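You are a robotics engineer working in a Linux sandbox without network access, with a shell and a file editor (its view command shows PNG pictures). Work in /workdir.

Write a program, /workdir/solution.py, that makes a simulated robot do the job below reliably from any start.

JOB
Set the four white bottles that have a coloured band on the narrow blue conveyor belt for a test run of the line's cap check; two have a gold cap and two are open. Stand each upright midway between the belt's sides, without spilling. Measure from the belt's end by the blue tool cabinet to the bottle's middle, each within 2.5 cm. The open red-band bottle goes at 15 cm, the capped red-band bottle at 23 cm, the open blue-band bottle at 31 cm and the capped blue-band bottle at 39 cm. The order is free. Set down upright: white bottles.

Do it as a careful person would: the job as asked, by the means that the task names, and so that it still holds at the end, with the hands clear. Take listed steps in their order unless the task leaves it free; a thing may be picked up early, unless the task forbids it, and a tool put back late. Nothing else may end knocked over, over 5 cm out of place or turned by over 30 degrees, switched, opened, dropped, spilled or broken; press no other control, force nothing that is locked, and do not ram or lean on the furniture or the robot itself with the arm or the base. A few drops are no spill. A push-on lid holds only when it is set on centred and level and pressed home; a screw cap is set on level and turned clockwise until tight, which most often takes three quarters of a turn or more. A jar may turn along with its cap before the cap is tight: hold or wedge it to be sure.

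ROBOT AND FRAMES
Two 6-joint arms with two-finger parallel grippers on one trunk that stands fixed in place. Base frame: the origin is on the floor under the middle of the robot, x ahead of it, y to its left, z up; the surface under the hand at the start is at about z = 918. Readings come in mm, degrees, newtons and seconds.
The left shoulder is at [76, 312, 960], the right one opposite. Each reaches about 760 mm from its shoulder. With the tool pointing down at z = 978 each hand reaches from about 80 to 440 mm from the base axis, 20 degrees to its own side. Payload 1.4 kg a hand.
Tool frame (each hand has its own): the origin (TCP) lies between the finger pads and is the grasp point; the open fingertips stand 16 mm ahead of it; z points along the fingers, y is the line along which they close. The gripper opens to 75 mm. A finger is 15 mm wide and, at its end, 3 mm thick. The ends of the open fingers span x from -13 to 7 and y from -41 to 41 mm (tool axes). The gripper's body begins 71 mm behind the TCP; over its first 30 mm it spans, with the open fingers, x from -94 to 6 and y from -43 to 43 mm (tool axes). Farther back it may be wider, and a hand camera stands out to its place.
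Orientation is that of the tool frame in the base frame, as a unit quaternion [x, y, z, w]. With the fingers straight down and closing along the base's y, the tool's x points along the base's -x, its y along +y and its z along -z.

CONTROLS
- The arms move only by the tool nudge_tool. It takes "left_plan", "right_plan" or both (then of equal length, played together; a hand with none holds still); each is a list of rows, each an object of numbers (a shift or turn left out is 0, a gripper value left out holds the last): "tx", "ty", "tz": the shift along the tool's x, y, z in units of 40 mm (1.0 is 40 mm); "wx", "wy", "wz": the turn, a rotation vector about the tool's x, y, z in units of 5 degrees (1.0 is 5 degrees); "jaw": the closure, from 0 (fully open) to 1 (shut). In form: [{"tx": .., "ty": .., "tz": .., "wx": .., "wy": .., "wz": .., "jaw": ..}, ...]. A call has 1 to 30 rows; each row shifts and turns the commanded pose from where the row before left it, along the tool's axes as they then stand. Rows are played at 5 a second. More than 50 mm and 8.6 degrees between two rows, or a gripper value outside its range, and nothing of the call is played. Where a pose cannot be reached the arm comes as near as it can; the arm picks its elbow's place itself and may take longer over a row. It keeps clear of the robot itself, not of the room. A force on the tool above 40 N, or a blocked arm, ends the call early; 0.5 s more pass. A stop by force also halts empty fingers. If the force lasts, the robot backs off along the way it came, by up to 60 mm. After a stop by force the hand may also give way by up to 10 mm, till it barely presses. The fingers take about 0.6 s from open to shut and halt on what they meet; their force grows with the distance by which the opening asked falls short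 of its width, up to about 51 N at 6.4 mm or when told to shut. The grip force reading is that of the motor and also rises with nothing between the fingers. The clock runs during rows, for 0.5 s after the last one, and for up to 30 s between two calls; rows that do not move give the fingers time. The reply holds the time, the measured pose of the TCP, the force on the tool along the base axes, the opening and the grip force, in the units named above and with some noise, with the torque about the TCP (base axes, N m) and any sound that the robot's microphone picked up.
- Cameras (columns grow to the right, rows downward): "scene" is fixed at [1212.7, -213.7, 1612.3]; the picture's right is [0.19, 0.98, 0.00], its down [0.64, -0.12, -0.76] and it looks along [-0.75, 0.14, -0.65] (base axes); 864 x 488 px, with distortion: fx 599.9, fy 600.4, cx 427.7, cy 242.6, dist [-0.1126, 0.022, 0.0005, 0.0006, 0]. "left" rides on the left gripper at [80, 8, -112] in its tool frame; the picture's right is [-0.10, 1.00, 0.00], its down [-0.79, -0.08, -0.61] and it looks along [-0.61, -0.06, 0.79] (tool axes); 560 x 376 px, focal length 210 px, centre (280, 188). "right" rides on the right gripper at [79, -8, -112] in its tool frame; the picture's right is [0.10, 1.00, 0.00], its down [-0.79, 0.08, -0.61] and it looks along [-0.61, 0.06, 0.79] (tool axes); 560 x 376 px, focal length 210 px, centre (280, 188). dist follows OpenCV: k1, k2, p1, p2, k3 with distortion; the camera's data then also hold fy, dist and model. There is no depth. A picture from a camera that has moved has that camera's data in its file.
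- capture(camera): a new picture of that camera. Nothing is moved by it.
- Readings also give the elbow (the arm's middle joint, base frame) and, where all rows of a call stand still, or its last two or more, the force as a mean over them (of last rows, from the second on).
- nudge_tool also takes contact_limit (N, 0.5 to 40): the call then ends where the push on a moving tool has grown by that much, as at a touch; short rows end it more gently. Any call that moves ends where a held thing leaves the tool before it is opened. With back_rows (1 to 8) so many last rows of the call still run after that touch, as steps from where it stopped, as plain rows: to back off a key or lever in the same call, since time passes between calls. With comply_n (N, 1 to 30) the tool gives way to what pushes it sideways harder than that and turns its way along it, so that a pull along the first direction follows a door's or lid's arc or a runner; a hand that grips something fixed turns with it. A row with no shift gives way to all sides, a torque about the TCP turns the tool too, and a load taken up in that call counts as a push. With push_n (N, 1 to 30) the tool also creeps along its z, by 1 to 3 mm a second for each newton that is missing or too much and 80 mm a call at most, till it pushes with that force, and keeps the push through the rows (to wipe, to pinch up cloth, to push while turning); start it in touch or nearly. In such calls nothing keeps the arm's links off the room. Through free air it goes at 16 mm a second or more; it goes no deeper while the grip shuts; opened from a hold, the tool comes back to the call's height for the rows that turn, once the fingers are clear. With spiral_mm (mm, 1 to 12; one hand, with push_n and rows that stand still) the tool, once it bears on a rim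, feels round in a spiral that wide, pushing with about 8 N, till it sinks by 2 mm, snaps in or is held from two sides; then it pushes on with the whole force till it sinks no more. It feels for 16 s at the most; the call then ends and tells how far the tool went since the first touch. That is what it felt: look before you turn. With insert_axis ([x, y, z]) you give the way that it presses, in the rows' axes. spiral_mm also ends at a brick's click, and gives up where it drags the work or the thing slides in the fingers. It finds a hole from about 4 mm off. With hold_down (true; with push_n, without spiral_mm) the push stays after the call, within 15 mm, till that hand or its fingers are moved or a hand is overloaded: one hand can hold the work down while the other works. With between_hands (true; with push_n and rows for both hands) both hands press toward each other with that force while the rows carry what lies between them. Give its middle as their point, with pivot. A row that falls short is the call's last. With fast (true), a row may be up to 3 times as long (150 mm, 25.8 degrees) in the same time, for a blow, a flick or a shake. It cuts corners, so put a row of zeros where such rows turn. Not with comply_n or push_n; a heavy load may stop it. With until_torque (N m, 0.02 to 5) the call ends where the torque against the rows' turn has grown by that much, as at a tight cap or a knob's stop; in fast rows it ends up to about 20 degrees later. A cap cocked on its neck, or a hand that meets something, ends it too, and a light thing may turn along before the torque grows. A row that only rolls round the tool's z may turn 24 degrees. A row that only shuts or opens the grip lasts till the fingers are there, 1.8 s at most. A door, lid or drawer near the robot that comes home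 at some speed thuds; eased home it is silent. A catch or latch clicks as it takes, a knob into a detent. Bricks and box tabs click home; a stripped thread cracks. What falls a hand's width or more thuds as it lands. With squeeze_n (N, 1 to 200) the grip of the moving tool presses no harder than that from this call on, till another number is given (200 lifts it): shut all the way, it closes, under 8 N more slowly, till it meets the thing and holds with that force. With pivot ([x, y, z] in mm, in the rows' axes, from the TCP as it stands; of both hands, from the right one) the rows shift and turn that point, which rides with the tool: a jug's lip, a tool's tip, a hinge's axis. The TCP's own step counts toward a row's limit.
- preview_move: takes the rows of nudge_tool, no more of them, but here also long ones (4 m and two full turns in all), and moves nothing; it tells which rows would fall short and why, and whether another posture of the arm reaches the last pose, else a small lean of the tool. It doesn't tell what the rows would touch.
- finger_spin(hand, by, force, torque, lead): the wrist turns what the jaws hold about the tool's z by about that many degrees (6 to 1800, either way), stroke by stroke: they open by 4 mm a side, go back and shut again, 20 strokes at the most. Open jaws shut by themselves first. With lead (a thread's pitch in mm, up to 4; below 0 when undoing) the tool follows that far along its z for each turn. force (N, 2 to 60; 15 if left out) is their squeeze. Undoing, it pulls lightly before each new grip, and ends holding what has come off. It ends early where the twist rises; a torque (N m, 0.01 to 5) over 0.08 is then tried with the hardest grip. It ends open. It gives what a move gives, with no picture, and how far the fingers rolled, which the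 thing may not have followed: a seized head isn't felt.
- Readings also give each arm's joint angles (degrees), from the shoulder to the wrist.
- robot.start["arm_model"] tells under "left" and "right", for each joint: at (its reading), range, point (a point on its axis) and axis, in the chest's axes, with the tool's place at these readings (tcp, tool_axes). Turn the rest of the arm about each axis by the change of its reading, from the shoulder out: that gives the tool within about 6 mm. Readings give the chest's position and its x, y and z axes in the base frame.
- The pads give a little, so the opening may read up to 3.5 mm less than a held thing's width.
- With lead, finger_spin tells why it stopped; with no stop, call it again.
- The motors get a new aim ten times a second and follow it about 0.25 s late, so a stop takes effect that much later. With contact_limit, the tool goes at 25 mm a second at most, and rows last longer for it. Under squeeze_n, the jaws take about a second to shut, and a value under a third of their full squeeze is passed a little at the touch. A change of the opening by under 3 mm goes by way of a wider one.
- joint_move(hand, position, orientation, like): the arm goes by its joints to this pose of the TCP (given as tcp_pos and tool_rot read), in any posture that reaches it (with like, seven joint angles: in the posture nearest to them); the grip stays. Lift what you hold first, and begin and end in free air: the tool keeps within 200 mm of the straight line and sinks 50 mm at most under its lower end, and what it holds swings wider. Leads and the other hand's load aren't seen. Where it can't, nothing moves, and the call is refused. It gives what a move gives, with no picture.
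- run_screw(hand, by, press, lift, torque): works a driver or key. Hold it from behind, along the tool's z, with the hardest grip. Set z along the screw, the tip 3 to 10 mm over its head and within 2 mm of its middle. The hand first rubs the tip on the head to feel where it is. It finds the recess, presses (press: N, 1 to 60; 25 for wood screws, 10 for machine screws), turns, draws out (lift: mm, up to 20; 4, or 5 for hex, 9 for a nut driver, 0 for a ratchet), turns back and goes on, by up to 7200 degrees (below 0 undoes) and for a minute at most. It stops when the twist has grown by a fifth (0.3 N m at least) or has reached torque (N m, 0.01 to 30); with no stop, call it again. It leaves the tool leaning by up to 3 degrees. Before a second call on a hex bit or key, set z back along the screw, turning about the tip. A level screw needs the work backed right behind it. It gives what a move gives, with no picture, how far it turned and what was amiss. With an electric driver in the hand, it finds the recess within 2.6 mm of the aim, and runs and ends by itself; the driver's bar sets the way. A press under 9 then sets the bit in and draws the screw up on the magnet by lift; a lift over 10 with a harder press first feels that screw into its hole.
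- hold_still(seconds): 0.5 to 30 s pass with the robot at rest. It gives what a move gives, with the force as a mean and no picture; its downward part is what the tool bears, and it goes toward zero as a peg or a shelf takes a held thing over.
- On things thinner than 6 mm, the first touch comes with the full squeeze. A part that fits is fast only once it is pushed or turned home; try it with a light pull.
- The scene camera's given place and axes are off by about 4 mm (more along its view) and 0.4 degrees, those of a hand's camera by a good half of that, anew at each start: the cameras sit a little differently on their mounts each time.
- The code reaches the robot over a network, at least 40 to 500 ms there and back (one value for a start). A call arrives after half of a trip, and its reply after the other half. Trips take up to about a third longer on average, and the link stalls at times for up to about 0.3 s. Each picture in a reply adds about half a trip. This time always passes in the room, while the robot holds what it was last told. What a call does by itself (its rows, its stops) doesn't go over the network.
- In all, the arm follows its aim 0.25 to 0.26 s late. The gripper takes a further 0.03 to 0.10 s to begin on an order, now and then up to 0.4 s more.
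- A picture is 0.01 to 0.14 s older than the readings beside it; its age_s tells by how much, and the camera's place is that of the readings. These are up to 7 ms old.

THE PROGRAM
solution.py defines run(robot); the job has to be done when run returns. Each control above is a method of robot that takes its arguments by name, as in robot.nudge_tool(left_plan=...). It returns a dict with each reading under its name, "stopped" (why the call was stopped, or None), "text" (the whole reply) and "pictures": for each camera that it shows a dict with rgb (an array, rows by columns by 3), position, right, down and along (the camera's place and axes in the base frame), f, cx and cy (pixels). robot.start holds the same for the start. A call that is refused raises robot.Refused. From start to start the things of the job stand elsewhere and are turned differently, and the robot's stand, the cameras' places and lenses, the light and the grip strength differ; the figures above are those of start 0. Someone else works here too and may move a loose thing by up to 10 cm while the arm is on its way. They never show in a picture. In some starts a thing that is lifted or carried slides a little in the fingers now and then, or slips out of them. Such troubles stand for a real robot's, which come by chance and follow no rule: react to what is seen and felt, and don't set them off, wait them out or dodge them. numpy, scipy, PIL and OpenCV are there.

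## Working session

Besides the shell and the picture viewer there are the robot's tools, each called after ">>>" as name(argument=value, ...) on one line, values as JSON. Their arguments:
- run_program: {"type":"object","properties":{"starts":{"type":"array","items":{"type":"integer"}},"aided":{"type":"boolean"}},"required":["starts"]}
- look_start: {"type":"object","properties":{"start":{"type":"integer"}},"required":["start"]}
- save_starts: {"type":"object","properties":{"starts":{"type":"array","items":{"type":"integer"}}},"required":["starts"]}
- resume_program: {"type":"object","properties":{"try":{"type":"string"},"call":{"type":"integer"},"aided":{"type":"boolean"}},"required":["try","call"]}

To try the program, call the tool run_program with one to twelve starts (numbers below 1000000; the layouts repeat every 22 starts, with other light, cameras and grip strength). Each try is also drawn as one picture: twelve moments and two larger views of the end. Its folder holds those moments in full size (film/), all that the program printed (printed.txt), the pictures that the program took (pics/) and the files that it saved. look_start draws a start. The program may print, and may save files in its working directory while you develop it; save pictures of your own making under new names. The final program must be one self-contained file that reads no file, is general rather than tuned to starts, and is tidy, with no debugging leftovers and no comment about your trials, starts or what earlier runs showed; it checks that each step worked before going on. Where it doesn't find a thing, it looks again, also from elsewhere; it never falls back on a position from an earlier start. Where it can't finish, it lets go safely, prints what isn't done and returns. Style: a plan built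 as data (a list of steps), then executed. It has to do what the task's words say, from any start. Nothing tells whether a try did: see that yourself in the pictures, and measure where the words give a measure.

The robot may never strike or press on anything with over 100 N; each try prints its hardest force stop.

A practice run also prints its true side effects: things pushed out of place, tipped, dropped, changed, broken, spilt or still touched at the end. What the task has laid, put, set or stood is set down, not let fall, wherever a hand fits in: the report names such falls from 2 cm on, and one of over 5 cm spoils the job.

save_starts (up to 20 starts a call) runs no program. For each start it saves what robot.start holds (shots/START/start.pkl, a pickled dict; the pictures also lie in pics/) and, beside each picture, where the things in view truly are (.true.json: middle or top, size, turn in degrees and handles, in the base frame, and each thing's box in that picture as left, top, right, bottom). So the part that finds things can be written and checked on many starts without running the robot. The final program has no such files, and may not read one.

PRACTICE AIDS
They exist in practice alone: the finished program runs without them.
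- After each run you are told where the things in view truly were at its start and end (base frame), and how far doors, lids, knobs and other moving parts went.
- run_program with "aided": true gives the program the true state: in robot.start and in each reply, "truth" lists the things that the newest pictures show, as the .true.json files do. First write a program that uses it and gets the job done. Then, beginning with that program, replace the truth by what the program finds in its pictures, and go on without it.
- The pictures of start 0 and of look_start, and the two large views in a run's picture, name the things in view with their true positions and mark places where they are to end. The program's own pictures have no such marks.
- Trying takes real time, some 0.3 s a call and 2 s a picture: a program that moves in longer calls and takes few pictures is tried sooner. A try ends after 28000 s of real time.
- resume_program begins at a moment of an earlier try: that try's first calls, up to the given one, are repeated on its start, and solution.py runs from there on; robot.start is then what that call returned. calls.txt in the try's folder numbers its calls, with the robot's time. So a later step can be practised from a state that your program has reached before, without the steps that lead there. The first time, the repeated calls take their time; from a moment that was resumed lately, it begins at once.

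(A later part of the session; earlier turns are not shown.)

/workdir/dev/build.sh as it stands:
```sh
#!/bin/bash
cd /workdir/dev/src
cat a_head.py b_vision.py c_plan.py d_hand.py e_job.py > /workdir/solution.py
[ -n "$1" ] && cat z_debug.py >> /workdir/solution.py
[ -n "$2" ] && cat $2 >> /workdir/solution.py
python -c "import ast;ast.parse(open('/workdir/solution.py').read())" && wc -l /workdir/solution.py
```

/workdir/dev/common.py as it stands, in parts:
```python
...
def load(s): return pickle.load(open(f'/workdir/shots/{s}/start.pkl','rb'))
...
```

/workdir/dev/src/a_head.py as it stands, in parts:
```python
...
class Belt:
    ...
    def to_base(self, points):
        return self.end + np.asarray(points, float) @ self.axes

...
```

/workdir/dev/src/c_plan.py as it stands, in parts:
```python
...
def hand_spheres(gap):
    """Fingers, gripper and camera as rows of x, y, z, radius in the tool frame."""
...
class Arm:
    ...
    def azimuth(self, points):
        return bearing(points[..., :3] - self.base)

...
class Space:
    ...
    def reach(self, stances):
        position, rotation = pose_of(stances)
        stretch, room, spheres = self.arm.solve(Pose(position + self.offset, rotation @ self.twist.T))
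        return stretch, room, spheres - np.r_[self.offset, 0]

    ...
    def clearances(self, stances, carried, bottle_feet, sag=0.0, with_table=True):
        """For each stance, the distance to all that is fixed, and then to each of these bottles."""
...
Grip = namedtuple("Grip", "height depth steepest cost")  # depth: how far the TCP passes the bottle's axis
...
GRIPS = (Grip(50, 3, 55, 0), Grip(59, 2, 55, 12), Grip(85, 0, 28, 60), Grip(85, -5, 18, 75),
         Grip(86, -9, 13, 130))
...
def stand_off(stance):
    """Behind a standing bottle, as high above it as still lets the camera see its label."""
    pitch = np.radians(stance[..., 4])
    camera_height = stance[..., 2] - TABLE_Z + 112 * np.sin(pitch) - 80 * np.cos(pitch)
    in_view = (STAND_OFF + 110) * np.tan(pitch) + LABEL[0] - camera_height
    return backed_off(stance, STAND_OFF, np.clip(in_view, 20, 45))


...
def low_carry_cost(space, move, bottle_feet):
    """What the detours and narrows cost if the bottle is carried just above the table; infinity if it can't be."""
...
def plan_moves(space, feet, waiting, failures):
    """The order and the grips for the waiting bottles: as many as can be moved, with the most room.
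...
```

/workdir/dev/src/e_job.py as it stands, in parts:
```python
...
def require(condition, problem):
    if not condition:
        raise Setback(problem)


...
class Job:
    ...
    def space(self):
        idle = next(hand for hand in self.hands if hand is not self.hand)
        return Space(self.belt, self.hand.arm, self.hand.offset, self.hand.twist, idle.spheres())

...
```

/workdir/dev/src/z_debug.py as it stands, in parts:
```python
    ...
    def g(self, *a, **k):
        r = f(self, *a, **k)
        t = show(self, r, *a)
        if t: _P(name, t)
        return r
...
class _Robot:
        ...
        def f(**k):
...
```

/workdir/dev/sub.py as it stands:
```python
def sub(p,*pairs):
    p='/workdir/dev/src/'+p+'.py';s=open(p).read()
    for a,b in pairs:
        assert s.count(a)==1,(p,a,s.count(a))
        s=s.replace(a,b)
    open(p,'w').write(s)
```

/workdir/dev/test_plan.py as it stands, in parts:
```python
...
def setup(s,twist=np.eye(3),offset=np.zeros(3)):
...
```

>>> run_program(starts=[245,248,254,259,263,268,277,283])

```text
start 245: the program ran to its end; ended at 723 s after 537 calls; force stops 0; side effects: sample bottle tipped; picture: runs/030_start245/film.png
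truly, at the start (base frame, mm): sample bottle middle [570.0, -403.0, 964.0], turned -22.0 degrees; belt's tail end top [680.0, -290.0, 920.0], turned -180.0 degrees; sample bottle middle [402.0, -269.0, 964.0], turned -52.0 degrees; reject bottle middle [373.0, -204.0, 964.0], turned -50.0 degrees; reject bottle middle [440.0, -170.0, 964.0], turned -85.0 degrees; inspection lamp switch middle [500.0, -562.0, 951.0], turned to 0.0 degrees (shut 0.0, open 90.0); gold cap middle [402.0, -269.0, 1007.0], turned -52.0 degrees; microfibre cloth middle [549.0, 499.0, 893.0]; gold cap middle [373.0, -204.0, 1007.0], turned -50.0 degrees
truly, at the end (base frame, mm): sample bottle middle [682.0, -302.0, 966.0], turned 11.0 degrees; belt's tail end top [680.0, -290.0, 920.0], turned -180.0 degrees; sample bottle middle [615.0, -287.0, 935.0], turned -69.0 degrees; reject bottle middle [678.0, -222.0, 966.0], turned -61.0 degrees; reject bottle middle [674.0, -144.0, 966.0], turned -121.0 degrees; inspection lamp switch middle [500.0, -562.0, 951.0], turned to 0.0 degrees (shut 0.0, open 90.0); microfibre cloth middle [549.0, 499.0, 893.0]; stop gate middle [622.0, -456.0, 981.0], turned to 0.0 degrees (shut 0.0, open 90.0); gold cap middle [654.0, -271.0, 934.0], turned -69.0 degrees; gold cap middle [678.0, -222.0, 1009.0], turned -61.0 degrees
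truly, parts that move: inspection lamp switch turns from 0 (shut) to 90 (open) degrees: 0 at the start, 0 to 0 on the way, 0 at the end; stop gate turns from 0 (shut) to 90 (open) degrees: 0 at the start, 0 to 0 on the way, 0 at the end; direction switch turns from 0 (shut) to 90 (open) degrees: 0 at the start, 0 to 0 on the way, 0 at the end; speed dial turns from 0 (shut) to 90 (open) degrees: 45 at the start, 45 to 45 on the way, 45 at the end; main switch turns from 0 (shut) to 90 (open) degrees: 90 at the start, 90 to 90 on the way, 90 at the end; jog button slides from 0 (shut) to 4 (open) mm: -0 at the start, -0 to -0 on the way, -0 at the end; counter reset button slides from 0 (shut) to 4 (open) mm: -0 at the start, -0 to -0 on the way, -0 at the end; stop button slides from 0 (shut) to 4 (open) mm: -0 at the start, -0 to -0 on the way, -0 at the end
Looking again, as the move was stopped (stopped in row 11 (right hand): the held thing left the tool; the commanded pose is now the measured one).
Looking again, as no bottle that is left can be taken.
Looking again, as no bottle that is left can be taken.
Looking again, as no bottle that is left can be taken.
Looking again, as no bottle that is left can be taken.
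Looking again, as no bottle that is left can be taken.
Looking again, as no bottle that is left can be taken.
Done: the open red-band bottle at 15 cm.
Done: the capped red-band bottle at 23 cm.
Done: the open blue-band bottle at 31 cm.
NOT DONE: the capped blue-band bottle at 39 cm.
calls 537 cpu 64

start 248: the program ran to its end; ended at 378 s after 234 calls; force stops 0; side effects: none; picture: runs/030_start248/film.png
truly, at the start (base frame, mm): sample bottle middle [380.0, -456.0, 964.0], turned -111.0 degrees; belt's tail end top [629.0, -544.0, 920.0], turned 135.0 degrees; sample bottle middle [343.0, -374.0, 964.0], turned -138.0 degrees; reject bottle middle [499.0, -250.0, 964.0], turned 11.0 degrees; reject bottle middle [555.0, -281.0, 964.0], turned 136.0 degrees; gold cap middle [499.0, -250.0, 1007.0], turned 11.0 degrees; gold cap middle [343.0, -374.0, 1007.0], turned -138.0 degrees; stop gate middle [471.0, -621.0, 981.0], turned to 0.0 degrees (shut 0.0, open 90.0); inspection lamp switch middle [310.0, -610.0, 951.0], turned to 0.0 degrees (shut 0.0, open 90.0); direction switch middle [686.0, -665.0, 986.0], turned to 0.0 degrees (shut 0.0, open 90.0); main switch middle [880.0, -470.0, 985.0], turned to 90.0 degrees (shut 0.0, open 90.0)
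truly, at the end (base frame, mm): sample bottle middle [617.0, -556.0, 966.0], turned -128.0 degrees; belt's tail end top [629.0, -544.0, 920.0], turned 135.0 degrees; sample bottle middle [560.0, -616.0, 966.0], turned 162.0 degrees; reject bottle middle [672.0, -502.0, 966.0], turned 24.0 degrees; reject bottle middle [727.0, -446.0, 966.0], turned 92.0 degrees; inspection lamp switch middle [310.0, -610.0, 951.0], turned to 0.0 degrees (shut 0.0, open 90.0); stop gate middle [471.0, -621.0, 981.0], turned to 0.0 degrees (shut 0.0, open 90.0); gold cap middle [560.0, -616.0, 1009.0], turned 162.0 degrees
truly, parts that move: stop gate turns from 0 (shut) to 90 (open) degrees: 0 at the start, 0 to 0 on the way, 0 at the end; inspection lamp switch turns from 0 (shut) to 90 (open) degrees: 0 at the start, 0 to 0 on the way, 0 at the end; direction switch turns from 0 (shut) to 90 (open) degrees: 0 at the start, 0 to 0 on the way, 0 at the end; main switch turns from 0 (shut) to 90 (open) degrees: 90 at the start, 90 to 90 on the way, 90 at the end; speed dial turns from 0 (shut) to 90 (open) degrees: 45 at the start, 45 to 45 on the way, 45 at the end; counter reset button slides from 0 (shut) to 4 (open) mm: -0 at the start, -0 to -0 on the way, -0 at the end; jog button slides from 0 (shut) to 4 (open) mm: -0 at the start, -0 to -0 on the way, -0 at the end; carton belt switch turns from 0 (shut) to 90 (open) degrees: 0 at the start, 0 to 0 on the way, 0 at the end
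Done: the open red-band bottle at 15 cm.
Done: the capped red-band bottle at 23 cm.
Done: the open blue-band bottle at 31 cm.
Done: the capped blue-band bottle at 39 cm.
calls 234 cpu 27

start 254: the program ran to its end; ended at 317 s after 246 calls; force stops 0; side effects: none; picture: runs/030_start254/film.png
truly, at the start (base frame, mm): sample bottle middle [491.0, -459.0, 964.0], turned -158.0 degrees; belt's tail end top [680.0, -290.0, 920.0], turned -180.0 degrees; sample bottle middle [420.0, -283.0, 964.0], turned -159.0 degrees; reject bottle middle [318.0, -176.0, 964.0], turned -29.0 degrees; reject bottle middle [498.0, -130.0, 964.0], turned -119.0 degrees; gold cap middle [420.0, -283.0, 1007.0], turned -159.0 degrees; stop gate middle [622.0, -456.0, 981.0], turned to 0.0 degrees (shut 0.0, open 90.0); gold cap middle [318.0, -176.0, 1007.0], turned -29.0 degrees; inspection lamp switch middle [500.0, -562.0, 951.0], turned to 0.0 degrees (shut 0.0, open 90.0); direction switch middle [805.0, -335.0, 986.0], turned to 0.0 degrees (shut 0.0, open 90.0); speed dial middle [805.0, -425.0, 986.0], turned to 45.0 degrees (shut 0.0, open 90.0); microfibre cloth middle [549.0, 499.0, 893.0]; main switch middle [805.0, -60.0, 985.0], turned to 90.0 degrees (shut 0.0, open 90.0); jog button middle [893.0, -305.0, 982.0], slid to -0.0 (shut 0.0, open 4.0); counter reset button middle [893.0, -240.0, 982.0], slid to -0.0 (shut 0.0, open 4.0); stop button middle [893.0, -370.0, 982.0], slid to -0.0 (shut 0.0, open 4.0)
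truly, at the end (base frame, mm): sample bottle middle [680.0, -302.0, 966.0], turned -141.0 degrees; belt's tail end top [680.0, -290.0, 920.0], turned -180.0 degrees; sample bottle middle [677.0, -387.0, 966.0], turned 159.0 degrees; reject bottle middle [678.0, -224.0, 966.0], turned -35.0 degrees; reject bottle middle [677.0, -143.0, 966.0], turned -133.0 degrees; microfibre cloth middle [549.0, 499.0, 893.0]; inspection lamp switch middle [500.0, -562.0, 951.0], turned to 0.0 degrees (shut 0.0, open 90.0); stop gate middle [622.0, -456.0, 981.0], turned to 0.0 degrees (shut 0.0, open 90.0); gold cap middle [678.0, -224.0, 1009.0], turned -35.0 degrees
truly, parts that move: stop gate turns from 0 (shut) to 90 (open) degrees: 0 at the start, 0 to 0 on the way, 0 at the end; inspection lamp switch turns from 0 (shut) to 90 (open) degrees: 0 at the start, 0 to 0 on the way, 0 at the end; direction switch turns from 0 (shut) to 90 (open) degrees: 0 at the start, 0 to 0 on the way, 0 at the end; speed dial turns from 0 (shut) to 90 (open) degrees: 45 at the start, 45 to 45 on the way, 45 at the end; main switch turns from 0 (shut) to 90 (open) degrees: 90 at the start, 90 to 90 on the way, 90 at the end; jog button slides from 0 (shut) to 4 (open) mm: -0 at the start, -0 to -0 on the way, -0 at the end; counter reset button slides from 0 (shut) to 4 (open) mm: -0 at the start, -0 to -0 on the way, -0 at the end; stop button slides from 0 (shut) to 4 (open) mm: -0 at the start, -0 to -0 on the way, -0 at the end
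Done: the open red-band bottle at 15 cm.
Done: the capped red-band bottle at 23 cm.
Done: the open blue-band bottle at 31 cm.
Done: the capped blue-band bottle at 39 cm.
calls 246 cpu 27

start 259: the program ran to its end; ended at 317 s after 226 calls; force stops 0; side effects: none; picture: runs/030_start259/film.png
truly, at the start (base frame, mm): sample bottle middle [468.0, -311.0, 964.0], turned -84.0 degrees; belt's tail end top [680.0, -290.0, 920.0], turned -180.0 degrees; sample bottle middle [355.0, -254.0, 964.0], turned 78.0 degrees; reject bottle middle [442.0, -232.0, 964.0], turned -178.0 degrees; reject bottle middle [553.0, -72.0, 964.0], turned 89.0 degrees; gold cap middle [442.0, -232.0, 1007.0], turned -178.0 degrees; gold cap middle [355.0, -254.0, 1007.0], turned 78.0 degrees; stop gate middle [622.0, -456.0, 981.0], turned to 0.0 degrees (shut 0.0, open 90.0); inspection lamp switch middle [500.0, -562.0, 951.0], turned to 0.0 degrees (shut 0.0, open 90.0); direction switch middle [805.0, -335.0, 986.0], turned to 0.0 degrees (shut 0.0, open 90.0); speed dial middle [805.0, -425.0, 986.0], turned to 45.0 degrees (shut 0.0, open 90.0); microfibre cloth middle [549.0, 499.0, 893.0]; main switch middle [805.0, -60.0, 985.0], turned to 90.0 degrees (shut 0.0, open 90.0); jog button middle [893.0, -305.0, 982.0], slid to -0.0 (shut 0.0, open 4.0); counter reset button middle [893.0, -240.0, 982.0], slid to -0.0 (shut 0.0, open 4.0); stop button middle [893.0, -370.0, 982.0], slid to -0.0 (shut 0.0, open 4.0)
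truly, at the end (base frame, mm): sample bottle middle [680.0, -307.0, 966.0], turned -84.0 degrees; belt's tail end top [680.0, -290.0, 920.0], turned -180.0 degrees; sample bottle middle [680.0, -391.0, 966.0], turned 30.0 degrees; reject bottle middle [683.0, -231.0, 966.0], turned -116.0 degrees; reject bottle middle [679.0, -151.0, 966.0], turned 67.0 degrees; microfibre cloth middle [549.0, 499.0, 893.0]; inspection lamp switch middle [500.0, -562.0, 951.0], turned to 0.0 degrees (shut 0.0, open 90.0); stop gate middle [622.0, -456.0, 981.0], turned to 0.0 degrees (shut 0.0, open 90.0)
truly, parts that move: stop gate turns from 0 (shut) to 90 (open) degrees: 0 at the start, 0 to 0 on the way, 0 at the end; inspection lamp switch turns from 0 (shut) to 90 (open) degrees: 0 at the start, 0 to 0 on the way, 0 at the end; direction switch turns from 0 (shut) to 90 (open) degrees: 0 at the start, 0 to 0 on the way, 0 at the end; speed dial turns from 0 (shut) to 90 (open) degrees: 45 at the start, 45 to 45 on the way, 45 at the end; main switch turns from 0 (shut) to 90 (open) degrees: 90 at the start, 90 to 90 on the way, 90 at the end; jog button slides from 0 (shut) to 4 (open) mm: -0 at the start, -0 to -0 on the way, -0 at the end; counter reset button slides from 0 (shut) to 4 (open) mm: -0 at the start, -0 to -0 on the way, -0 at the end; stop button slides from 0 (shut) to 4 (open) mm: -0 at the start, -0 to -0 on the way, -0 at the end
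Done: the open red-band bottle at 15 cm.
Done: the capped red-band bottle at 23 cm.
Done: the open blue-band bottle at 31 cm.
Done: the capped blue-band bottle at 39 cm.
calls 226 cpu 28

start 263: the program ran to its end; ended at 347 s after 264 calls; force stops 0; side effects: none; picture: runs/030_start263/film.png
truly, at the start (base frame, mm): sample bottle middle [417.0, -501.0, 964.0], turned -17.0 degrees; belt's tail end top [680.0, -290.0, 920.0], turned -180.0 degrees; sample bottle middle [374.0, -311.0, 964.0], turned 119.0 degrees; reject bottle middle [324.0, -222.0, 964.0], turned -53.0 degrees; reject bottle middle [495.0, -185.0, 964.0], turned 116.0 degrees; gold cap middle [374.0, -311.0, 1007.0], turned 119.0 degrees; microfibre cloth middle [549.0, 499.0, 893.0]; inspection lamp switch middle [500.0, -562.0, 951.0], turned to 0.0 degrees (shut 0.0, open 90.0); gold cap middle [324.0, -222.0, 1007.0], turned -53.0 degrees
truly, at the end (base frame, mm): sample bottle middle [679.0, -308.0, 966.0], turned 48.0 degrees; belt's tail end top [680.0, -290.0, 920.0], turned -180.0 degrees; sample bottle middle [680.0, -382.0, 966.0], turned 71.0 degrees; reject bottle middle [680.0, -226.0, 966.0], turned -45.0 degrees; reject bottle middle [676.0, -154.0, 966.0], turned 163.0 degrees; microfibre cloth middle [549.0, 499.0, 893.0]; inspection lamp switch middle [500.0, -562.0, 951.0], turned to 0.0 degrees (shut 0.0, open 90.0); stop gate middle [622.0, -456.0, 981.0], turned to 0.0 degrees (shut 0.0, open 90.0); gold cap middle [680.0, -226.0, 1009.0], turned -45.0 degrees
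truly, parts that move: inspection lamp switch turns from 0 (shut) to 90 (open) degrees: 0 at the start, 0 to 0 on the way, 0 at the end; stop gate turns from 0 (shut) to 90 (open) degrees: 0 at the start, 0 to 0 on the way, 0 at the end; main switch turns from 0 (shut) to 90 (open) degrees: 90 at the start, 90 to 90 on the way, 90 at the end; direction switch turns from 0 (shut) to 90 (open) degrees: 0 at the start, 0 to 0 on the way, 0 at the end; speed dial turns from 0 (shut) to 90 (open) degrees: 45 at the start, 45 to 45 on the way, 45 at the end; carton belt switch turns from 0 (shut) to 90 (open) degrees: 0 at the start, 0 to 0 on the way, 0 at the end; emergency stop slides from 0 (shut) to 8 (open) mm: 0 at the start, 0 to 0 on the way, 0 at the end; counter reset button slides from 0 (shut) to 4 (open) mm: -0 at the start, -0 to -0 on the way, -0 at the end
Done: the open red-band bottle at 15 cm.
Done: the capped red-band bottle at 23 cm.
Done: the open blue-band bottle at 31 cm.
Done: the capped blue-band bottle at 39 cm.
calls 264 cpu 26

start 268: the program ran to its end; ended at 400 s after 238 calls; force stops 0; side effects: none; picture: runs/030_start268/film.png
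truly, at the start (base frame, mm): sample bottle middle [443.0, 141.0, 964.0], turned -154.0 degrees; belt's tail end top [680.0, 210.0, 920.0], turned -180.0 degrees; sample bottle middle [369.0, 175.0, 964.0], turned -95.0 degrees; reject bottle middle [325.0, 283.0, 964.0], turned 134.0 degrees; reject bottle middle [458.0, 414.0, 964.0], turned 100.0 degrees; gold cap middle [325.0, 283.0, 1007.0], turned 134.0 degrees; gold cap middle [369.0, 175.0, 1007.0], turned -95.0 degrees; tester hood middle [463.0, -420.0, 1046.0], turned to -0.0 degrees (shut 0.0, open 95.0); sample rack middle [370.0, -625.0, 933.0], turned -180.0 degrees; lab beaker middle [550.0, -615.0, 965.0], turned -180.0 degrees; stop gate middle [622.0, 44.0, 981.0], turned to 0.0 degrees (shut 0.0, open 90.0); inspection lamp switch middle [500.0, -62.0, 951.0], turned to 0.0 degrees (shut 0.0, open 90.0); white bottle middle [677.0, -452.0, 966.0], turned 103.0 degrees; check scale middle [480.0, -820.0, 927.0], turned 90.0 degrees
truly, at the end (base frame, mm): sample bottle middle [677.0, 196.0, 966.0], turned -130.0 degrees; belt's tail end top [680.0, 210.0, 920.0], turned -180.0 degrees; sample bottle middle [681.0, 114.0, 966.0], turned -107.0 degrees; reject bottle middle [679.0, 274.0, 966.0], turned 156.0 degrees; reject bottle middle [677.0, 354.0, 966.0], turned 59.0 degrees; tester hood middle [463.0, -420.0, 1046.0], turned to -0.0 degrees (shut 0.0, open 95.0); sample rack middle [370.0, -625.0, 933.0], turned -180.0 degrees; lab beaker middle [550.0, -615.0, 965.0], turned -180.0 degrees; white bottle middle [677.0, -452.0, 966.0], turned 103.0 degrees; gold cap middle [679.0, 274.0, 1009.0], turned 156.0 degrees; check scale middle [480.0, -820.0, 927.0], turned 90.0 degrees
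truly, parts that move: tester hood turns from 0 (shut) to 95 (open) degrees: -0 at the start, -0 to -0 on the way, -0 at the end; stop gate turns from 0 (shut) to 90 (open) degrees: 0 at the start, 0 to 0 on the way, 0 at the end; inspection lamp switch turns from 0 (shut) to 90 (open) degrees: 0 at the start, 0 to 0 on the way, 0 at the end; direction switch turns from 0 (shut) to 90 (open) degrees: 0 at the start, 0 to 0 on the way, 0 at the end; test button slides from 0 (shut) to 4 (open) mm: -0 at the start, -0 to -0 on the way, -0 at the end; main switch turns from 0 (shut) to 90 (open) degrees: 90 at the start, 90 to 90 on the way, 90 at the end; speed dial turns from 0 (shut) to 90 (open) degrees: 45 at the start, 45 to 45 on the way, 45 at the end; carton belt switch turns from 0 (shut) to 90 (open) degrees: 0 at the start, 0 to 0 on the way, 0 at the end
Done: the open red-band bottle at 15 cm.
Done: the capped red-band bottle at 23 cm.
Done: the open blue-band bottle at 31 cm.
Done: the capped blue-band bottle at 39 cm.
calls 238 cpu 29

start 277: the program ran to its end; ended at 310 s after 244 calls; force stops 0; side effects: none; picture: runs/030_start277/film.png
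truly, at the start (base frame, mm): sample bottle middle [601.0, 260.0, 964.0], turned 127.0 degrees; belt's tail end top [615.0, 559.0, 920.0], turned -135.0 degrees; sample bottle middle [465.0, 221.0, 964.0], turned 3.0 degrees; reject bottle middle [375.0, 309.0, 964.0], turned 143.0 degrees; reject bottle middle [351.0, 513.0, 964.0], turned -57.0 degrees; gold cap middle [375.0, 309.0, 1007.0], turned 143.0 degrees; gold cap middle [465.0, 221.0, 1007.0], turned 3.0 degrees
truly, at the end (base frame, mm): sample bottle middle [629.0, 548.0, 966.0], turned 173.0 degrees; belt's tail end top [615.0, 559.0, 920.0], turned -135.0 degrees; sample bottle middle [678.0, 492.0, 966.0], turned 18.0 degrees; reject bottle middle [574.0, 605.0, 966.0], turned 178.0 degrees; reject bottle middle [510.0, 659.0, 966.0], turned -73.0 degrees; gold cap middle [574.0, 605.0, 1009.0], turned 178.0 degrees
truly, parts that move: inspection lamp switch turns from 0 (shut) to 90 (open) degrees: 0 at the start, 0 to 0 on the way, 0 at the end; stop gate turns from 0 (shut) to 90 (open) degrees: 0 at the start, 0 to 0 on the way, 0 at the end; direction switch turns from 0 (shut) to 90 (open) degrees: 0 at the start, 0 to 0 on the way, 0 at the end; speed dial turns from 0 (shut) to 90 (open) degrees: 45 at the start, 45 to 45 on the way, 45 at the end; main switch turns from 0 (shut) to 90 (open) degrees: 90 at the start, 90 to 90 on the way, 90 at the end; jog button slides from 0 (shut) to 4 (open) mm: -0 at the start, -0 to -0 on the way, -0 at the end; counter reset button slides from 0 (shut) to 4 (open) mm: -0 at the start, -0 to -0 on the way, -0 at the end; stop button slides from 0 (shut) to 4 (open) mm: -0 at the start, -0 to -0 on the way, -0 at the end
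Done: the open red-band bottle at 15 cm.
Done: the capped red-band bottle at 23 cm.
Done: the open blue-band bottle at 31 cm.
Done: the capped blue-band bottle at 39 cm.
calls 244 cpu 28

start 283: the program ran to its end; ended at 416 s after 277 calls; force stops 0; side effects: none; picture: runs/030_start283/film.png
truly, at the start (base frame, mm): sample bottle middle [484.0, -311.0, 964.0], turned -133.0 degrees; belt's tail end top [730.0, -140.0, 920.0], turned -180.0 degrees; sample bottle middle [431.0, -221.0, 964.0], turned -126.0 degrees; reject bottle middle [381.0, -154.0, 964.0], turned -106.0 degrees; reject bottle middle [479.0, 15.0, 964.0], turned 108.0 degrees; gold cap middle [431.0, -221.0, 1007.0], turned -126.0 degrees; inspection lamp switch middle [550.0, -412.0, 951.0], turned to 0.0 degrees (shut 0.0, open 90.0); gold cap middle [381.0, -154.0, 1007.0], turned -106.0 degrees; tester hood middle [513.0, -770.0, 1046.0], turned to -0.0 degrees (shut 0.0, open 95.0)
truly, at the end (base frame, mm): sample bottle middle [729.0, -154.0, 966.0], turned -100.0 degrees; belt's tail end top [730.0, -140.0, 920.0], turned -180.0 degrees; sample bottle middle [733.0, -230.0, 966.0], turned -163.0 degrees; reject bottle middle [728.0, -74.0, 966.0], turned -111.0 degrees; reject bottle middle [729.0, 5.0, 966.0], turned 95.0 degrees; inspection lamp switch middle [550.0, -412.0, 951.0], turned to 0.0 degrees (shut 0.0, open 90.0)
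truly, parts that move: inspection lamp switch turns from 0 (shut) to 90 (open) degrees: 0 at the start, 0 to 0 on the way, 0 at the end; tester hood turns from 0 (shut) to 95 (open) degrees: -0 at the start, -0 to -0 on the way, -0 at the end; stop gate turns from 0 (shut) to 90 (open) degrees: 0 at the start, 0 to 0 on the way, 0 at the end; main switch turns from 0 (shut) to 90 (open) degrees: 90 at the start, 90 to 90 on the way, 90 at the end; direction switch turns from 0 (shut) to 90 (open) degrees: 0 at the start, 0 to 0 on the way, 0 at the end; emergency stop slides from 0 (shut) to 8 (open) mm: 0 at the start, 0 to 0 on the way, 0 at the end; carton belt switch turns from 0 (shut) to 90 (open) degrees: 0 at the start, 0 to 0 on the way, 0 at the end; counter reset button slides from 0 (shut) to 4 (open) mm: -0 at the start, -0 to -0 on the way, -0 at the end
Done: the open red-band bottle at 15 cm.
Done: the capped red-band bottle at 23 cm.
Done: the open blue-band bottle at 31 cm.
Done: the capped blue-band bottle at 39 cm.
calls 277 cpu 31
```

```bash
cd /workdir; awk '/== approach/{n++} n==2{exit} n>=1{print}' runs/030_start245/trace.txt | grep -vE "^(view|locate|standing_bottles S)" | cut -c1-220; ls runs/030_start245 runs/030_start245/film; sed -n 25,50p runs/030_start245/calls.txt | cut -c1-160
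```

```text
== approach bc (85, 0) [ 396.  -265.1 1003.    35.9   27.5] [ 675.5 -380.4 1005.   -37.5   27.5] [388.   0. 920.]
drive #11 t19.7 at [ 295.5  412.7 1110.9] [12.4 50.2] lag [0.1 0.9 2.2] [ 0.2 -0.   0.3] gap 75.1
drive #12 t22.3 at [ 315.7  336.  1058.4] [36.1 38.2] lag [0.1 0.2 1.7] [ 0.3  0.2 -0. ] gap 75.1
standing_bottles H rc [214.3 313.7 920. ] q1.0 g1.0 d0.4 | ro [179.3 245.4 919.6] q0.9 g0.0 d0.6 | bo [415.3 115.2 919.9] q1.0 g0.0 d0.4 | bc [280.  284.5 920. ] q1.0 g1.0 d0.3
drive #16 t26.5 at [ 306.3  322.4 1036.1] [36.3 32.2] lag [ 0.7 -1.1  0.1] [ 0.1  0.6 -0.1] gap 58.0
drive #17 t28.1 at [ 301.7  317.3 1025.2] [36.1 27.4] lag [ 0.5 -1.3  0.4] [-0.1  0.5 -0.2] gap 58.0
== grasp
standing_bottles H rc [208.8 312.8 920.2] q1.0 g1.0 d0.1 | ro [174.5 245.1 920.4] q1.0 g0.0 d0.2 | bo [409.9 114.  920.2] q1.0 g0.0 d0.2 | bc [274.5 283.6 920.1] q1.0 g1.0 d0.1
drive #20 t30.9 at [ 275.9  284.  1009.5] [35.9 26.4] lag [ 0.3 -0.6  3.8] [ 0.1 -0.6 -0.4] gap 58.0
standing_bottles H ro [172.3 243.7 918.2] q1.0 g0.0 d0.1 | rc [207.  311.5 918.1] q1.0 g1.0 d0.1 | bc [272.5 282.1 918. ] q1.0 g1.0 d0.1 | bo [407.5 112.3 918.2] q0.9 g0.0 d0.1
drive #23 t33.2 at [ 273.4  281.1 1001.2] [36.2 27.8] lag [-0.4 -0.2  2. ] [-0.2 -0.4 -0.4] gap 58.0
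standing_bottles H rc [208.7 309.8 918.2] q1.0 g1.0 d0.1 | ro [174.  242.2 918.2] q1.0 g0.4 d0.1 | bc [274.2 280.5 918.1] q1.0 g1.0 d0.1 | bo [409.2 110.6 917.8] q0.8 g0.0 d0.1
shut gap 27.5
== lift
drive #27 t40.1 at [ 273.6  284.6 1018.9] [35.6 29.9] lag [ -0.4   3.3 -12.2] [-0.6  1.7  1.5] gap 27.5 foot [274.3 288.  935.9]
check_grip foot_t [73.8  2.5 38.7] h 83.3 pitch 27.5 axis [ 3.2 -0.2] at [271.4 290.5 935.8]
standing_bottles H rc [208.7 309.4 918.2] q1.0 g1.0 d0.1 | ro [173.9 241.6 918.3] q0.8 g0.0 d0.2 | bo [408.9 109.7 918.2] q0.9 g0.0 d0.2
== carry
drive #30 t42.7 at [ 274.7  285.2 1031. ] [35.8 30. ] lag [  0.5   3.4 -12.3] [-0.8  1.7  1.9] gap 27.5 foot [274.2 289.8 947.8]
drive #31 t45.3 at [ 287.1  226.4 1032.8] [21.3 29.7] lag [  0.6   5.7 -10.5] [-0.4  2.   0.6] gap 27.5 foot [287.7 229.4 949.6]
check_grip foot_t [73.4  2.6 38.4] h 82.9 pitch 27.4 axis [1.7 3. ] at [288.9 229.5 950. ]
standing_bottles H ro [173.4 241.9 918.7] q1.0 g0.0 d0.2 | bo [408.8 111.3 918.7] q1.0 g0.0 d0.2
drive #34 t48.8 at [ 299.2  164.7 1028.9] [ 6.5 29.7] lag [  0.6   7.4 -12.8] [-0.3  2.6  0.3] gap 27.4 foot [297.4 167.9 946. ]
check_grip foot_t [75.4  2.9 36. ] h 83.6 pitch 26.0 axis [3.6 1.5] at [298.7 170.9 945.5]
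standing_bottles H bo [407.9 110.7 917.9] q1.0 g0.0 d0.1
  STOPPED 37 stopped in row 11 (right hand): the held thing left the tool; the commanded pose is now the measured one
  TEXT 37 ['stopped in row 11 (right hand): the held thing left the tool; the commanded pose is now the measured one']
!! SETBACK the move was stopped (stopped in row 11 (right hand): the held thing left the tool; the commanded pose is now the measured one)
== find_belt
== free_hand
drive #39 t56.6 at [ 306.9  139.8 1062.5] [-7.4 26. ] lag [ 1.1 -2.7 -1.1] [-0.3 -0.1 -0.5] gap 55.6
drive #40 t58.2 at [ 306.2  142.2 1077.4] [-7.6 26.8] lag [ 0.4 -0.3 -7.7] [-0.1  0.8 -0.5] gap 55.6
== find_bottles
drive #42 t62.0 at [ 300.8  225.1 1102.2] [-4.  33.3] lag [ 0.8 -3.1  1.3] [ 0.3 -0.3  0.4] gap 74.7
drive #43 t64.2 at [ 294.6  315.2 1106.3] [ 1.3 42.3] lag [ 0.9 -1.3 -1.4] [0.2 0.  0.3] gap 74.7
drive #44 t66.7 at [ 287.4  427.8 1129.3] [ 7.2 52.3] lag [ 1.5 -1.2 -2.2] [0.  0.3 0.3] gap 74.7
standing_bottles H rc [207.7 305.2 914.9] q0.9 g1.0 d1.3 | bo [407.8 105.4 914.6] q1.0 g0.0 d1.6
drive #47 t70.2 at [ 194.6  409.  1109.6] [-6.7 48.7] lag [ 1.6  2.3 -2.3] [-0.2  0.8 -0.4] gap 74.7
drive #48 t72.6 at [ 131.7  387.6 1095.8] [-17.4  45.7] lag [ 1.3  1.9 -1.5] [-0.3  0.4 -0.1] gap 74.7
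standing_bottles H ro [170.5 246.9 911.3] q0.9 g0.0 d0.8 | rc [205.  314.5 911.1] q0.9 g1.0 d0.6 | bo [405.4 116.3 911.7] q1.0 g0.0 d1.2
drive #51 t75.5 at [ 206.1  366.5 1112.2] [-8.4 45. ] lag [ 0.7 -0.4  0.4] [ 0.2  0.1 -0.2] gap 74.7
drive #52 t77.5 at [ 278.3  354.8 1117.1] [ 0.6 47.8] lag [ 0.4  0.8 -1.2] [ 0.1 -0.1 -0.1] gap 74.7
drive #53 t79.9 at [ 374.2  332.9 1130.8] [11.9 52.2] lag [ 0.   0.6 -0.4] [0.1 0.1 0. ] gap 74.7
standing_bottles H rc [215.9 305.  921.2] q1.0 g1.0 d1.1 | ro [181.3 237.2 921.2] q0.8 g0.0 d1.5 | bo [416.6 106.1 921.9] q1.0 g0.0 d1.5
drive #56 t82.4 at [ 369.2  293.3 1128.9] [-1.1 53.7] lag [-0.4  2.7 -0.8] [-0.3  0.2 -0.1] gap 74.7
drive #57 t84.0 at [ 370.8  261.  1130. ] [-9.7 52.1] lag [ 0.5  2.7 -0.8] [-0.2  0.3 -0.2] gap 74.7
standing_bottles H bo [408.3 109.  919. ] q0.9 g0.0 d1.3
drive #60 t86.3 at [ 332.7  260.4 1128.8] [-3.7 52. ] lag [ 2.8 -1.2 -1.5] [ 0.4  0.5 -0.1] gap 74.7
drive #61 t88.8 at [ 206.9  274.  1132.6] [16.3 51.5] lag [2.2 1.4 1.1] [ 0.3 -0.   0.1] gap 74.7
standing_bottles H ro [172.2 245.1 919.2] q0.6 g0.0 d1.1 | bo [406.7 113.3 919. ] q1.0 g0.0 d0.9
drive #64 t92.4 at [ 192.5  367.3 1110.1] [ 3.6 48.2] lag [-0.9 -0.9  1.6] [-0.4 -0.  -0.2] gap 74.7
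drive #65 t94.4 at [ 187.1  435.2 1094.8] [-6.1 46.1] lag [-0.6 -0.2  1.4] [-0.5  0.   0.1] gap 74.7
standing_bottles H rc [204.7 313.6 915. ] q1.0 g1.0 d0.7 | ro [170.3 245.2 914.7] q0.9 g0.0 d0.9 | bo [406.  114.6 915.1] q1.0 g0.0 d1.2
drive #68 t98.3 at [ 287.1  380.9 1093.1] [10.4 47.6] lag [ 1.4  1.2 -1.5] [0.3 0.3 0.1] gap 74.7
drive #69 t100.5 at [ 359.2  400.9 1095.1] [22.  50.1] lag [ 1.3  0.6 -1.4] [0.3 0.4 0.1] gap 74.7
standing_bottles H rc [217.7 303.6 919.9] q1.0 g1.0 d1.0 | ro [182.3 233.7 919.1] q0.6 g0.0 d1.5 | bo [419.9 104.1 920.3] q1.0 g0.0 d1.2
drive #72 t103.9 at [ 372.1  396.4 1120.8] [-1.9 52.4] lag [-0.1  1.6 -2. ] [-0.5  0.5 -0.4] gap 74.7
drive #73 t105.9 at [ 388.2  386.7 1141.3] [-18.9  51.5] lag [ 1.1 -0.2 -0.6] [-0.3  0.  -0.4] gap 74.7
standing_bottles H rc [208.5 309.3 919.6] q0.7 g1.0 d1.0 | bo [409.  107.3 918.6] q1.0 g0.0 d1.7
== find_end
runs/030_start245:
calls.txt
film
film.png
log.pkl
pics
printed.txt
solution.py
trace.txt

runs/030_start245/film:
00_0s.png
01_229s.png
02_358s.png
03_481s.png
04_526s.png
05_571s.png
06_607s.png
07_627s.png
08_652s.png
09_684s.png
10_706s.png
11_723s.png
25 33.5 s capture
26 37.5 s nudge_tool
27 40.1 s nudge_tool
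28 40.2 s capture
29 40.4 s capture
30 42.7 s nudge_tool
31 45.3 s nudge_tool
32 45.4 s capture
33 45.6 s capture
34 48.8 s nudge_tool
35 48.9 s capture
36 49.1 s capture
37 52.2 s nudge_tool
38 54.0 s nudge_tool
39 56.6 s nudge_tool
40 58.2 s nudge_tool
41 59.8 s nudge_tool
42 62.0 s nudge_tool
43 64.2 s nudge_tool
44 66.7 s nudge_tool
45 66.7 s capture
46 66.9 s capture
47 70.2 s nudge_tool
48 72.6 s nudge_tool
49 72.7 s capture
50 72.8 s capture
```

```bash
cd /workdir; python - <<'EOF'
import pickle,numpy as np,cv2,glob
L=pickle.load(open('runs/030_start245/log.pkl','rb'))
for n,a,k,r in L:
    if n in(34,37,38,39):
        print(n,a,{x:r[x] for x in r if x.startswith('right') and x not in('right_elbow','right_joint angles') or x in('t','stopped','sound')},len(k['right_plan']),[x for x in r if not x.startswith(('left','right','chest'))])
        if n==37: print(np.round([[w.get(q,0)*(40 if q[0]=='t' else 5) for q in('tx','ty','tz','wx','wy','wz')] for w in k['right_plan']],1))
F=sorted(glob.glob('runs/030_start245/pics/*.png'));print([f[-14:] for f in F[:32]])
EOF
```

```text
34 nudge_tool {'stopped': None, 't': 48.8, 'right_tcp_pos': [513.8, -291.6, 1037.9], 'right_tool_rot': [-0.071, 0.849, 0.027, 0.522], 'right_ft_force': [-3.9, -0.1, -2.1], 'right_mean force': [-4.23, -0.54, -2.42], 'right_wrist_torque': [-0.01, 0.05, 0.07], 'right_finger_gap': 27.4, 'right_grasp_force': 29.0, "right joints allow a turn about the tool's z of": [120.0, -110.0]} 11 ['stopped', 't']
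37 nudge_tool {'stopped': 'stopped in row 11 (right hand): the held thing left the tool; the commanded pose is now the measured one', 't': 52.2, 'right_tcp_pos': [580.8, -303.3, 1052.5], 'right_tool_rot': [0.039, 0.834, -0.038, 0.549], 'right_ft_force': [4.4, 0.7, 1.6], 'right_wrist_torque': [-0.01, 0.02, 0.0], 'right_finger_gap': 0.1, 'right_grasp_force': 46.2, "right joints allow a turn about the tool's z of": [110.0, -120.0]} 12 ['stopped', 't', 'stopped in row 11 (right hand)']
[[-0.7 -0.5  1.5  0.4 -0.   0.2]
 [-2.  -1.5  4.2  1.  -0.1  0.5]
 [-3.1 -2.2  6.5  1.6 -0.1  0.8]
 [-3.9 -2.5  8.   1.9 -0.1  1. ]
 [-4.2 -2.3  8.8  2.1 -0.1  1.1]
 [-4.1 -1.8  8.7  2.  -0.1  1.1]
 [-3.6 -1.3  7.7  1.8 -0.1  0.9]
 [-2.8 -0.8  6.   1.4 -0.1  0.7]
 [-1.8 -0.4  3.8  0.9 -0.1  0.5]
 [-0.6 -0.1  1.3  0.3 -0.   0.2]
 [ 0.   0.   0.   0.   0.   0. ]
 [ 0.   0.   0.   0.   0.   0. ]]
38 nudge_tool {'stopped': None, 't': 54.0, 'right_tcp_pos': [580.8, -303.7, 1052.3], 'right_tool_rot': [0.039, 0.834, -0.038, 0.549], 'right_ft_force': [1.1, 0.1, -0.2], 'right_mean force': [0.47, -0.21, 0.0], 'right_wrist_torque': [-0.02, -0.01, -0.02], 'right_finger_gap': 55.6, 'right_grasp_force': 0.0, "right joints allow a turn about the tool's z of": [110.0, -120.0]} 4 ['stopped', 't']
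39 nudge_tool {'stopped': None, 't': 56.6, 'right_tcp_pos': [538.9, -298.2, 1071.4], 'right_tool_rot': [0.037, 0.834, -0.034, 0.55], 'right_ft_force': [3.8, -0.4, 1.4], 'right_mean force': [5.47, -0.19, 1.64], 'right_wrist_torque': [-0.01, -0.05, 0.07], 'right_finger_gap': 55.6, 'right_grasp_force': 0.1, "right joints allow a turn about the tool's z of": [110.0, -120.0]} 10 ['stopped', 't']
['s/000_left.png', '/000_right.png', '/000_scene.png', '/001_scene.png', '/002_scene.png', '/003_scene.png', '/011_right.png', '/012_scene.png', '/016_right.png', '/017_scene.png', '/022_right.png', '/023_scene.png', '/025_right.png', '/026_scene.png', '/028_right.png', '/029_scene.png', '/033_right.png', '/034_scene.png', '/037_right.png', '/039_scene.png', '/041_right.png', '/042_scene.png', '/053_right.png', '/054_scene.png', '/058_right.png', '/059_scene.png', '/064_right.png', '/065_scene.png', '/068_right.png', '/069_scene.png', '/072_right.png', '/073_scene.png']
```

View /workdir/runs/030_start245/film/11_723s.png

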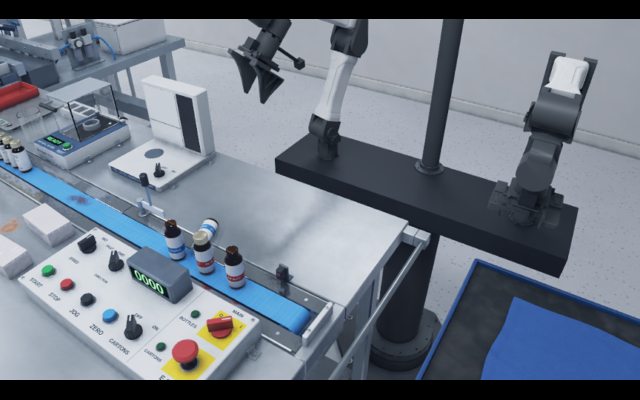

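```bash
cd /workdir; cat > dev/slips.py <<'EOF'
import glob,re,pickle,os
from collections import Counter
N=Counter()
for run in sorted(glob.glob('/workdir/runs/0*')):
    if not os.path.exists(run+'/trace.txt') or int(os.path.basename(run)[:3])<12: continue
    T=open(run+'/trace.txt').read()
    if 'FAULT' in T: continue
    parts=T.split('== approach ')[1:]
    for i,p in enumerate(parts):
        m=re.match(r'(\w\w) \((\d+), (-?\d+)\)',p)
        if not m or '== lift' not in p: continue
        N[m[2],m[3]]+=1
        s=re.search(r'SETBACK (.*(slid|left the|seen in the fingers).*)',p)
        if s:
            pre=p[:s.start()];gaps=re.findall(r'gap ([\d.]+)',pre);feet=re.findall(r'foot \[(.*?)\]',pre);ax=re.findall(r'axis \[(.*?)\]',pre)
            again=any(q.startswith(m[1]) for q in parts[i+1:])
            print(os.path.basename(run),m[1],m[2],m[3],'OUT ' if 'left' in s[1] else 'slid','gap',gaps[-1],'last foot',feet[-1].split() if feet else '', 'axis',ax[-1].split() if ax else '','retaken' if again else 'NOT RETAKEN')
print(N)
EOF
python dev/slips.py
```

```text
017_start0 bc 59 2 slid gap 26.8 last foot ['281.4', '354.8', '944.'] axis ['1.5', '-0.'] retaken
020_start113 bo 59 2 slid gap 22.4 last foot ['319.2', '63.5', '947.7'] axis ['0.2', '-0.'] retaken
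020_start116 ro 85 0 OUT  gap 21.9 last foot  axis  retaken
020_start121 bc 59 2 slid gap 25.6 last foot ['280.7', '360.4', '942.9'] axis ['0.3', '0.3'] retaken
020_start121 ro 50 3 slid gap 20.1 last foot ['82.3', '220.', '948.5'] axis ['0.7', '-0.5'] retaken
020_start123 bc 59 2 slid gap 25.3 last foot ['365.6', '215.1', '944.8'] axis ['-0.2', '1.4'] retaken
021_start118 rc 50 3 slid gap 26.4 last foot ['195.8', '221.3', '952.'] axis ['0.3', '0.4'] retaken
024_start135 rc 50 3 OUT  gap 33.3 last foot ['205.2', '311.4', '938.6'] axis ['2.1', '0.5'] NOT RETAKEN
027_start135 ro 59 2 slid gap 21.3 last foot ['166.9', '238.8', '946.8'] axis ['0.4', '0.2'] retaken
028_start6 rc 50 3 slid gap 27.3 last foot ['223.2', '154.9', '959.3'] axis ['-0.3', '0.1'] retaken
029_start21 bc 59 2 slid gap 25.1 last foot ['311.6', '246.1', '945.8'] axis ['0.2', '-0.1'] retaken
029_start21 bc 59 2 slid gap 25.8 last foot ['312.4', '263.', '941.3'] axis ['0.6', '0.1'] retaken
029_start21 bo 59 2 slid gap 31.2 last foot ['497.4', '263.5', '942.7'] axis ['-7.7', '-3.'] retaken
029_start3 bo 59 2 OUT  gap 33.1 last foot ['402.3', '118.3', '930.1'] axis ['3.3', '-0.6'] retaken
029_start3 bo 59 2 OUT  gap 34.4 last foot ['353.9', '112.2', '943.8'] axis ['2.3', '0.'] retaken
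030_start245 bc 85 0 OUT  gap 27.4 last foot ['297.4', '167.9', '946.'] axis ['3.6', '1.5'] NOT RETAKEN
Counter({('50', '3'): 74, ('59', '2'): 70, ('85', '0'): 29, ('85', '-5'): 3, ('86', '-9'): 2})
```

```bash
cd /workdir; cat > dev/t11.py <<'EOF'
import sys;sys.path.insert(0,'/workdir/dev')
import test_plan as TP
from test_plan import *
from multiprocessing import Pool
G0=GRIPS
def one(a):
    s,extra=a
    TP.GRIPS=tuple(g._replace(cost=g.cost+extra*(g.height>80)) for g in G0)
    d,belt,side,sp,feet,st=setup(s);out=[]
    for m in plan_moves(sp,feet,list(feet),Counter()):
        o=[f for k,f in feet.items() if k!=m.kind]
        clr=lambda x:int(sp.clearances(np.array([x,stand_off(x)]),hand_spheres(56),o).min())
        out.append(f"{m.kind.colour[0]+'oc'[m.kind.capped]} {'N' if m.grip.height>80 else ' '}{m.grip.height} p{m.pick[4]:.0f} y{m.pick[3]-sp.arm.azimuth(m.pick):.0f} c{clr(m.pick)}/{clr(m.place)}/{low_carry_cost(sp,m,o):.0f} s{float(sp.reach(m.place)[0]):.0f}".ljust(36))
        feet[m.kind]=belt.to_base(m.spot)
    return out
if __name__=='__main__':
    E=[int(a) for a in sys.argv[1:]]
    with Pool(2) as p: R=p.map(one,[(s,e) for s in range(22) for e in E])
    for s in range(22):
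        rs=R[s*len(E):(s+1)*len(E)]
        if any('N' in x for x in rs[0]):
            for i,(e,r) in enumerate(zip(E,rs)):
                if i==0 or r!=rs[i-1]: print(f'{s:2d} +{e:<4d}',*r)
EOF
export OMP_NUM_THREADS=1 OPENBLAS_NUM_THREADS=1; time python dev/t11.py 0 120 400
```

```text
 3 +0    bc N85 p28 y30 c19/21/10 s482        rc  50 p40 y0 c36/41/13 s493         bo  59 p35 y-10 c30/20/9 s472        ro  59 p30 y0 c34/25/3 s493         
 3 +120  bc  59 p40 y70 c19/19/39 s505        rc  50 p40 y0 c36/41/13 s493         bo  59 p35 y-10 c30/20/9 s472        ro  59 p30 y0 c34/25/3 s493         
 6 +0    bc  50 p35 y10 c30/12/44 s464        rc  50 p35 y-30 c28/34/34 s492       bo  50 p32 y0 c31/19/2 s461          ro N85 p18 y0 c29/25/4 s502         
 6 +120  bc  50 p35 y10 c30/12/44 s464        rc  50 p35 y-30 c28/34/34 s492       bo  50 p32 y0 c31/19/2 s461          ro  59 p25 y-0 c21/18/3 s510        
19 +0    ro N85 p15 y0 c22/24/0 s512          rc N85 p18 y0 c31/27/2 s497          bc N85 p15 y0 c38/23/12 s484         bo N85 p20 y-20 c32/26/3 s489       
19 +120  ro N85 p15 y0 c22/24/0 s512          rc  59 p22 y0 c29/17/2 s506          bc  59 p22 y0 c36/17/12 s500         bo  59 p28 y-20 c28/21/3 s507       
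real	1m40.505s
user	3m13.094s
sys	0m1.477s
```

```bash
cd /workdir/dev; python - <<'EOF'
from sub import sub
sub('c_plan',
('''# The camera hangs under the hand, so the flat hand of a long reach has to take a bottle high up.
GRIPS = (Grip(50, 3, 55, 0), Grip(59, 2, 55, 12), Grip(85, 0, 28, 60), Grip(85, -5, 18, 75),
         Grip(86, -9, 13, 130))
''','''# The camera hangs under the hand, so the flat hand of a long reach has to take a bottle high up.
# A grip on the neck costs much, since nothing steadies a bottle that slips out of it.
GRIPS = (Grip(50, 3, 55, 0), Grip(59, 2, 55, 12), Grip(85, 0, 28, 180), Grip(85, -5, 18, 195),
         Grip(86, -9, 13, 250))
'''))
sub('e_job',
('''    moves = plan_moves(job.space(), job.feet, waiting, job.failures)
''','''    require(waiting, "a bottle isn't seen standing anywhere")
    moves = plan_moves(job.space(), job.feet, waiting, job.failures)
'''))
EOF
./build.sh dbg; python -c "print([(n,n%22) for n in (289,311,292,314,305,327)])"
```

```text
1423 /workdir/solution.py
[(289, 3), (311, 3), (292, 6), (314, 6), (305, 19), (327, 19)]
```

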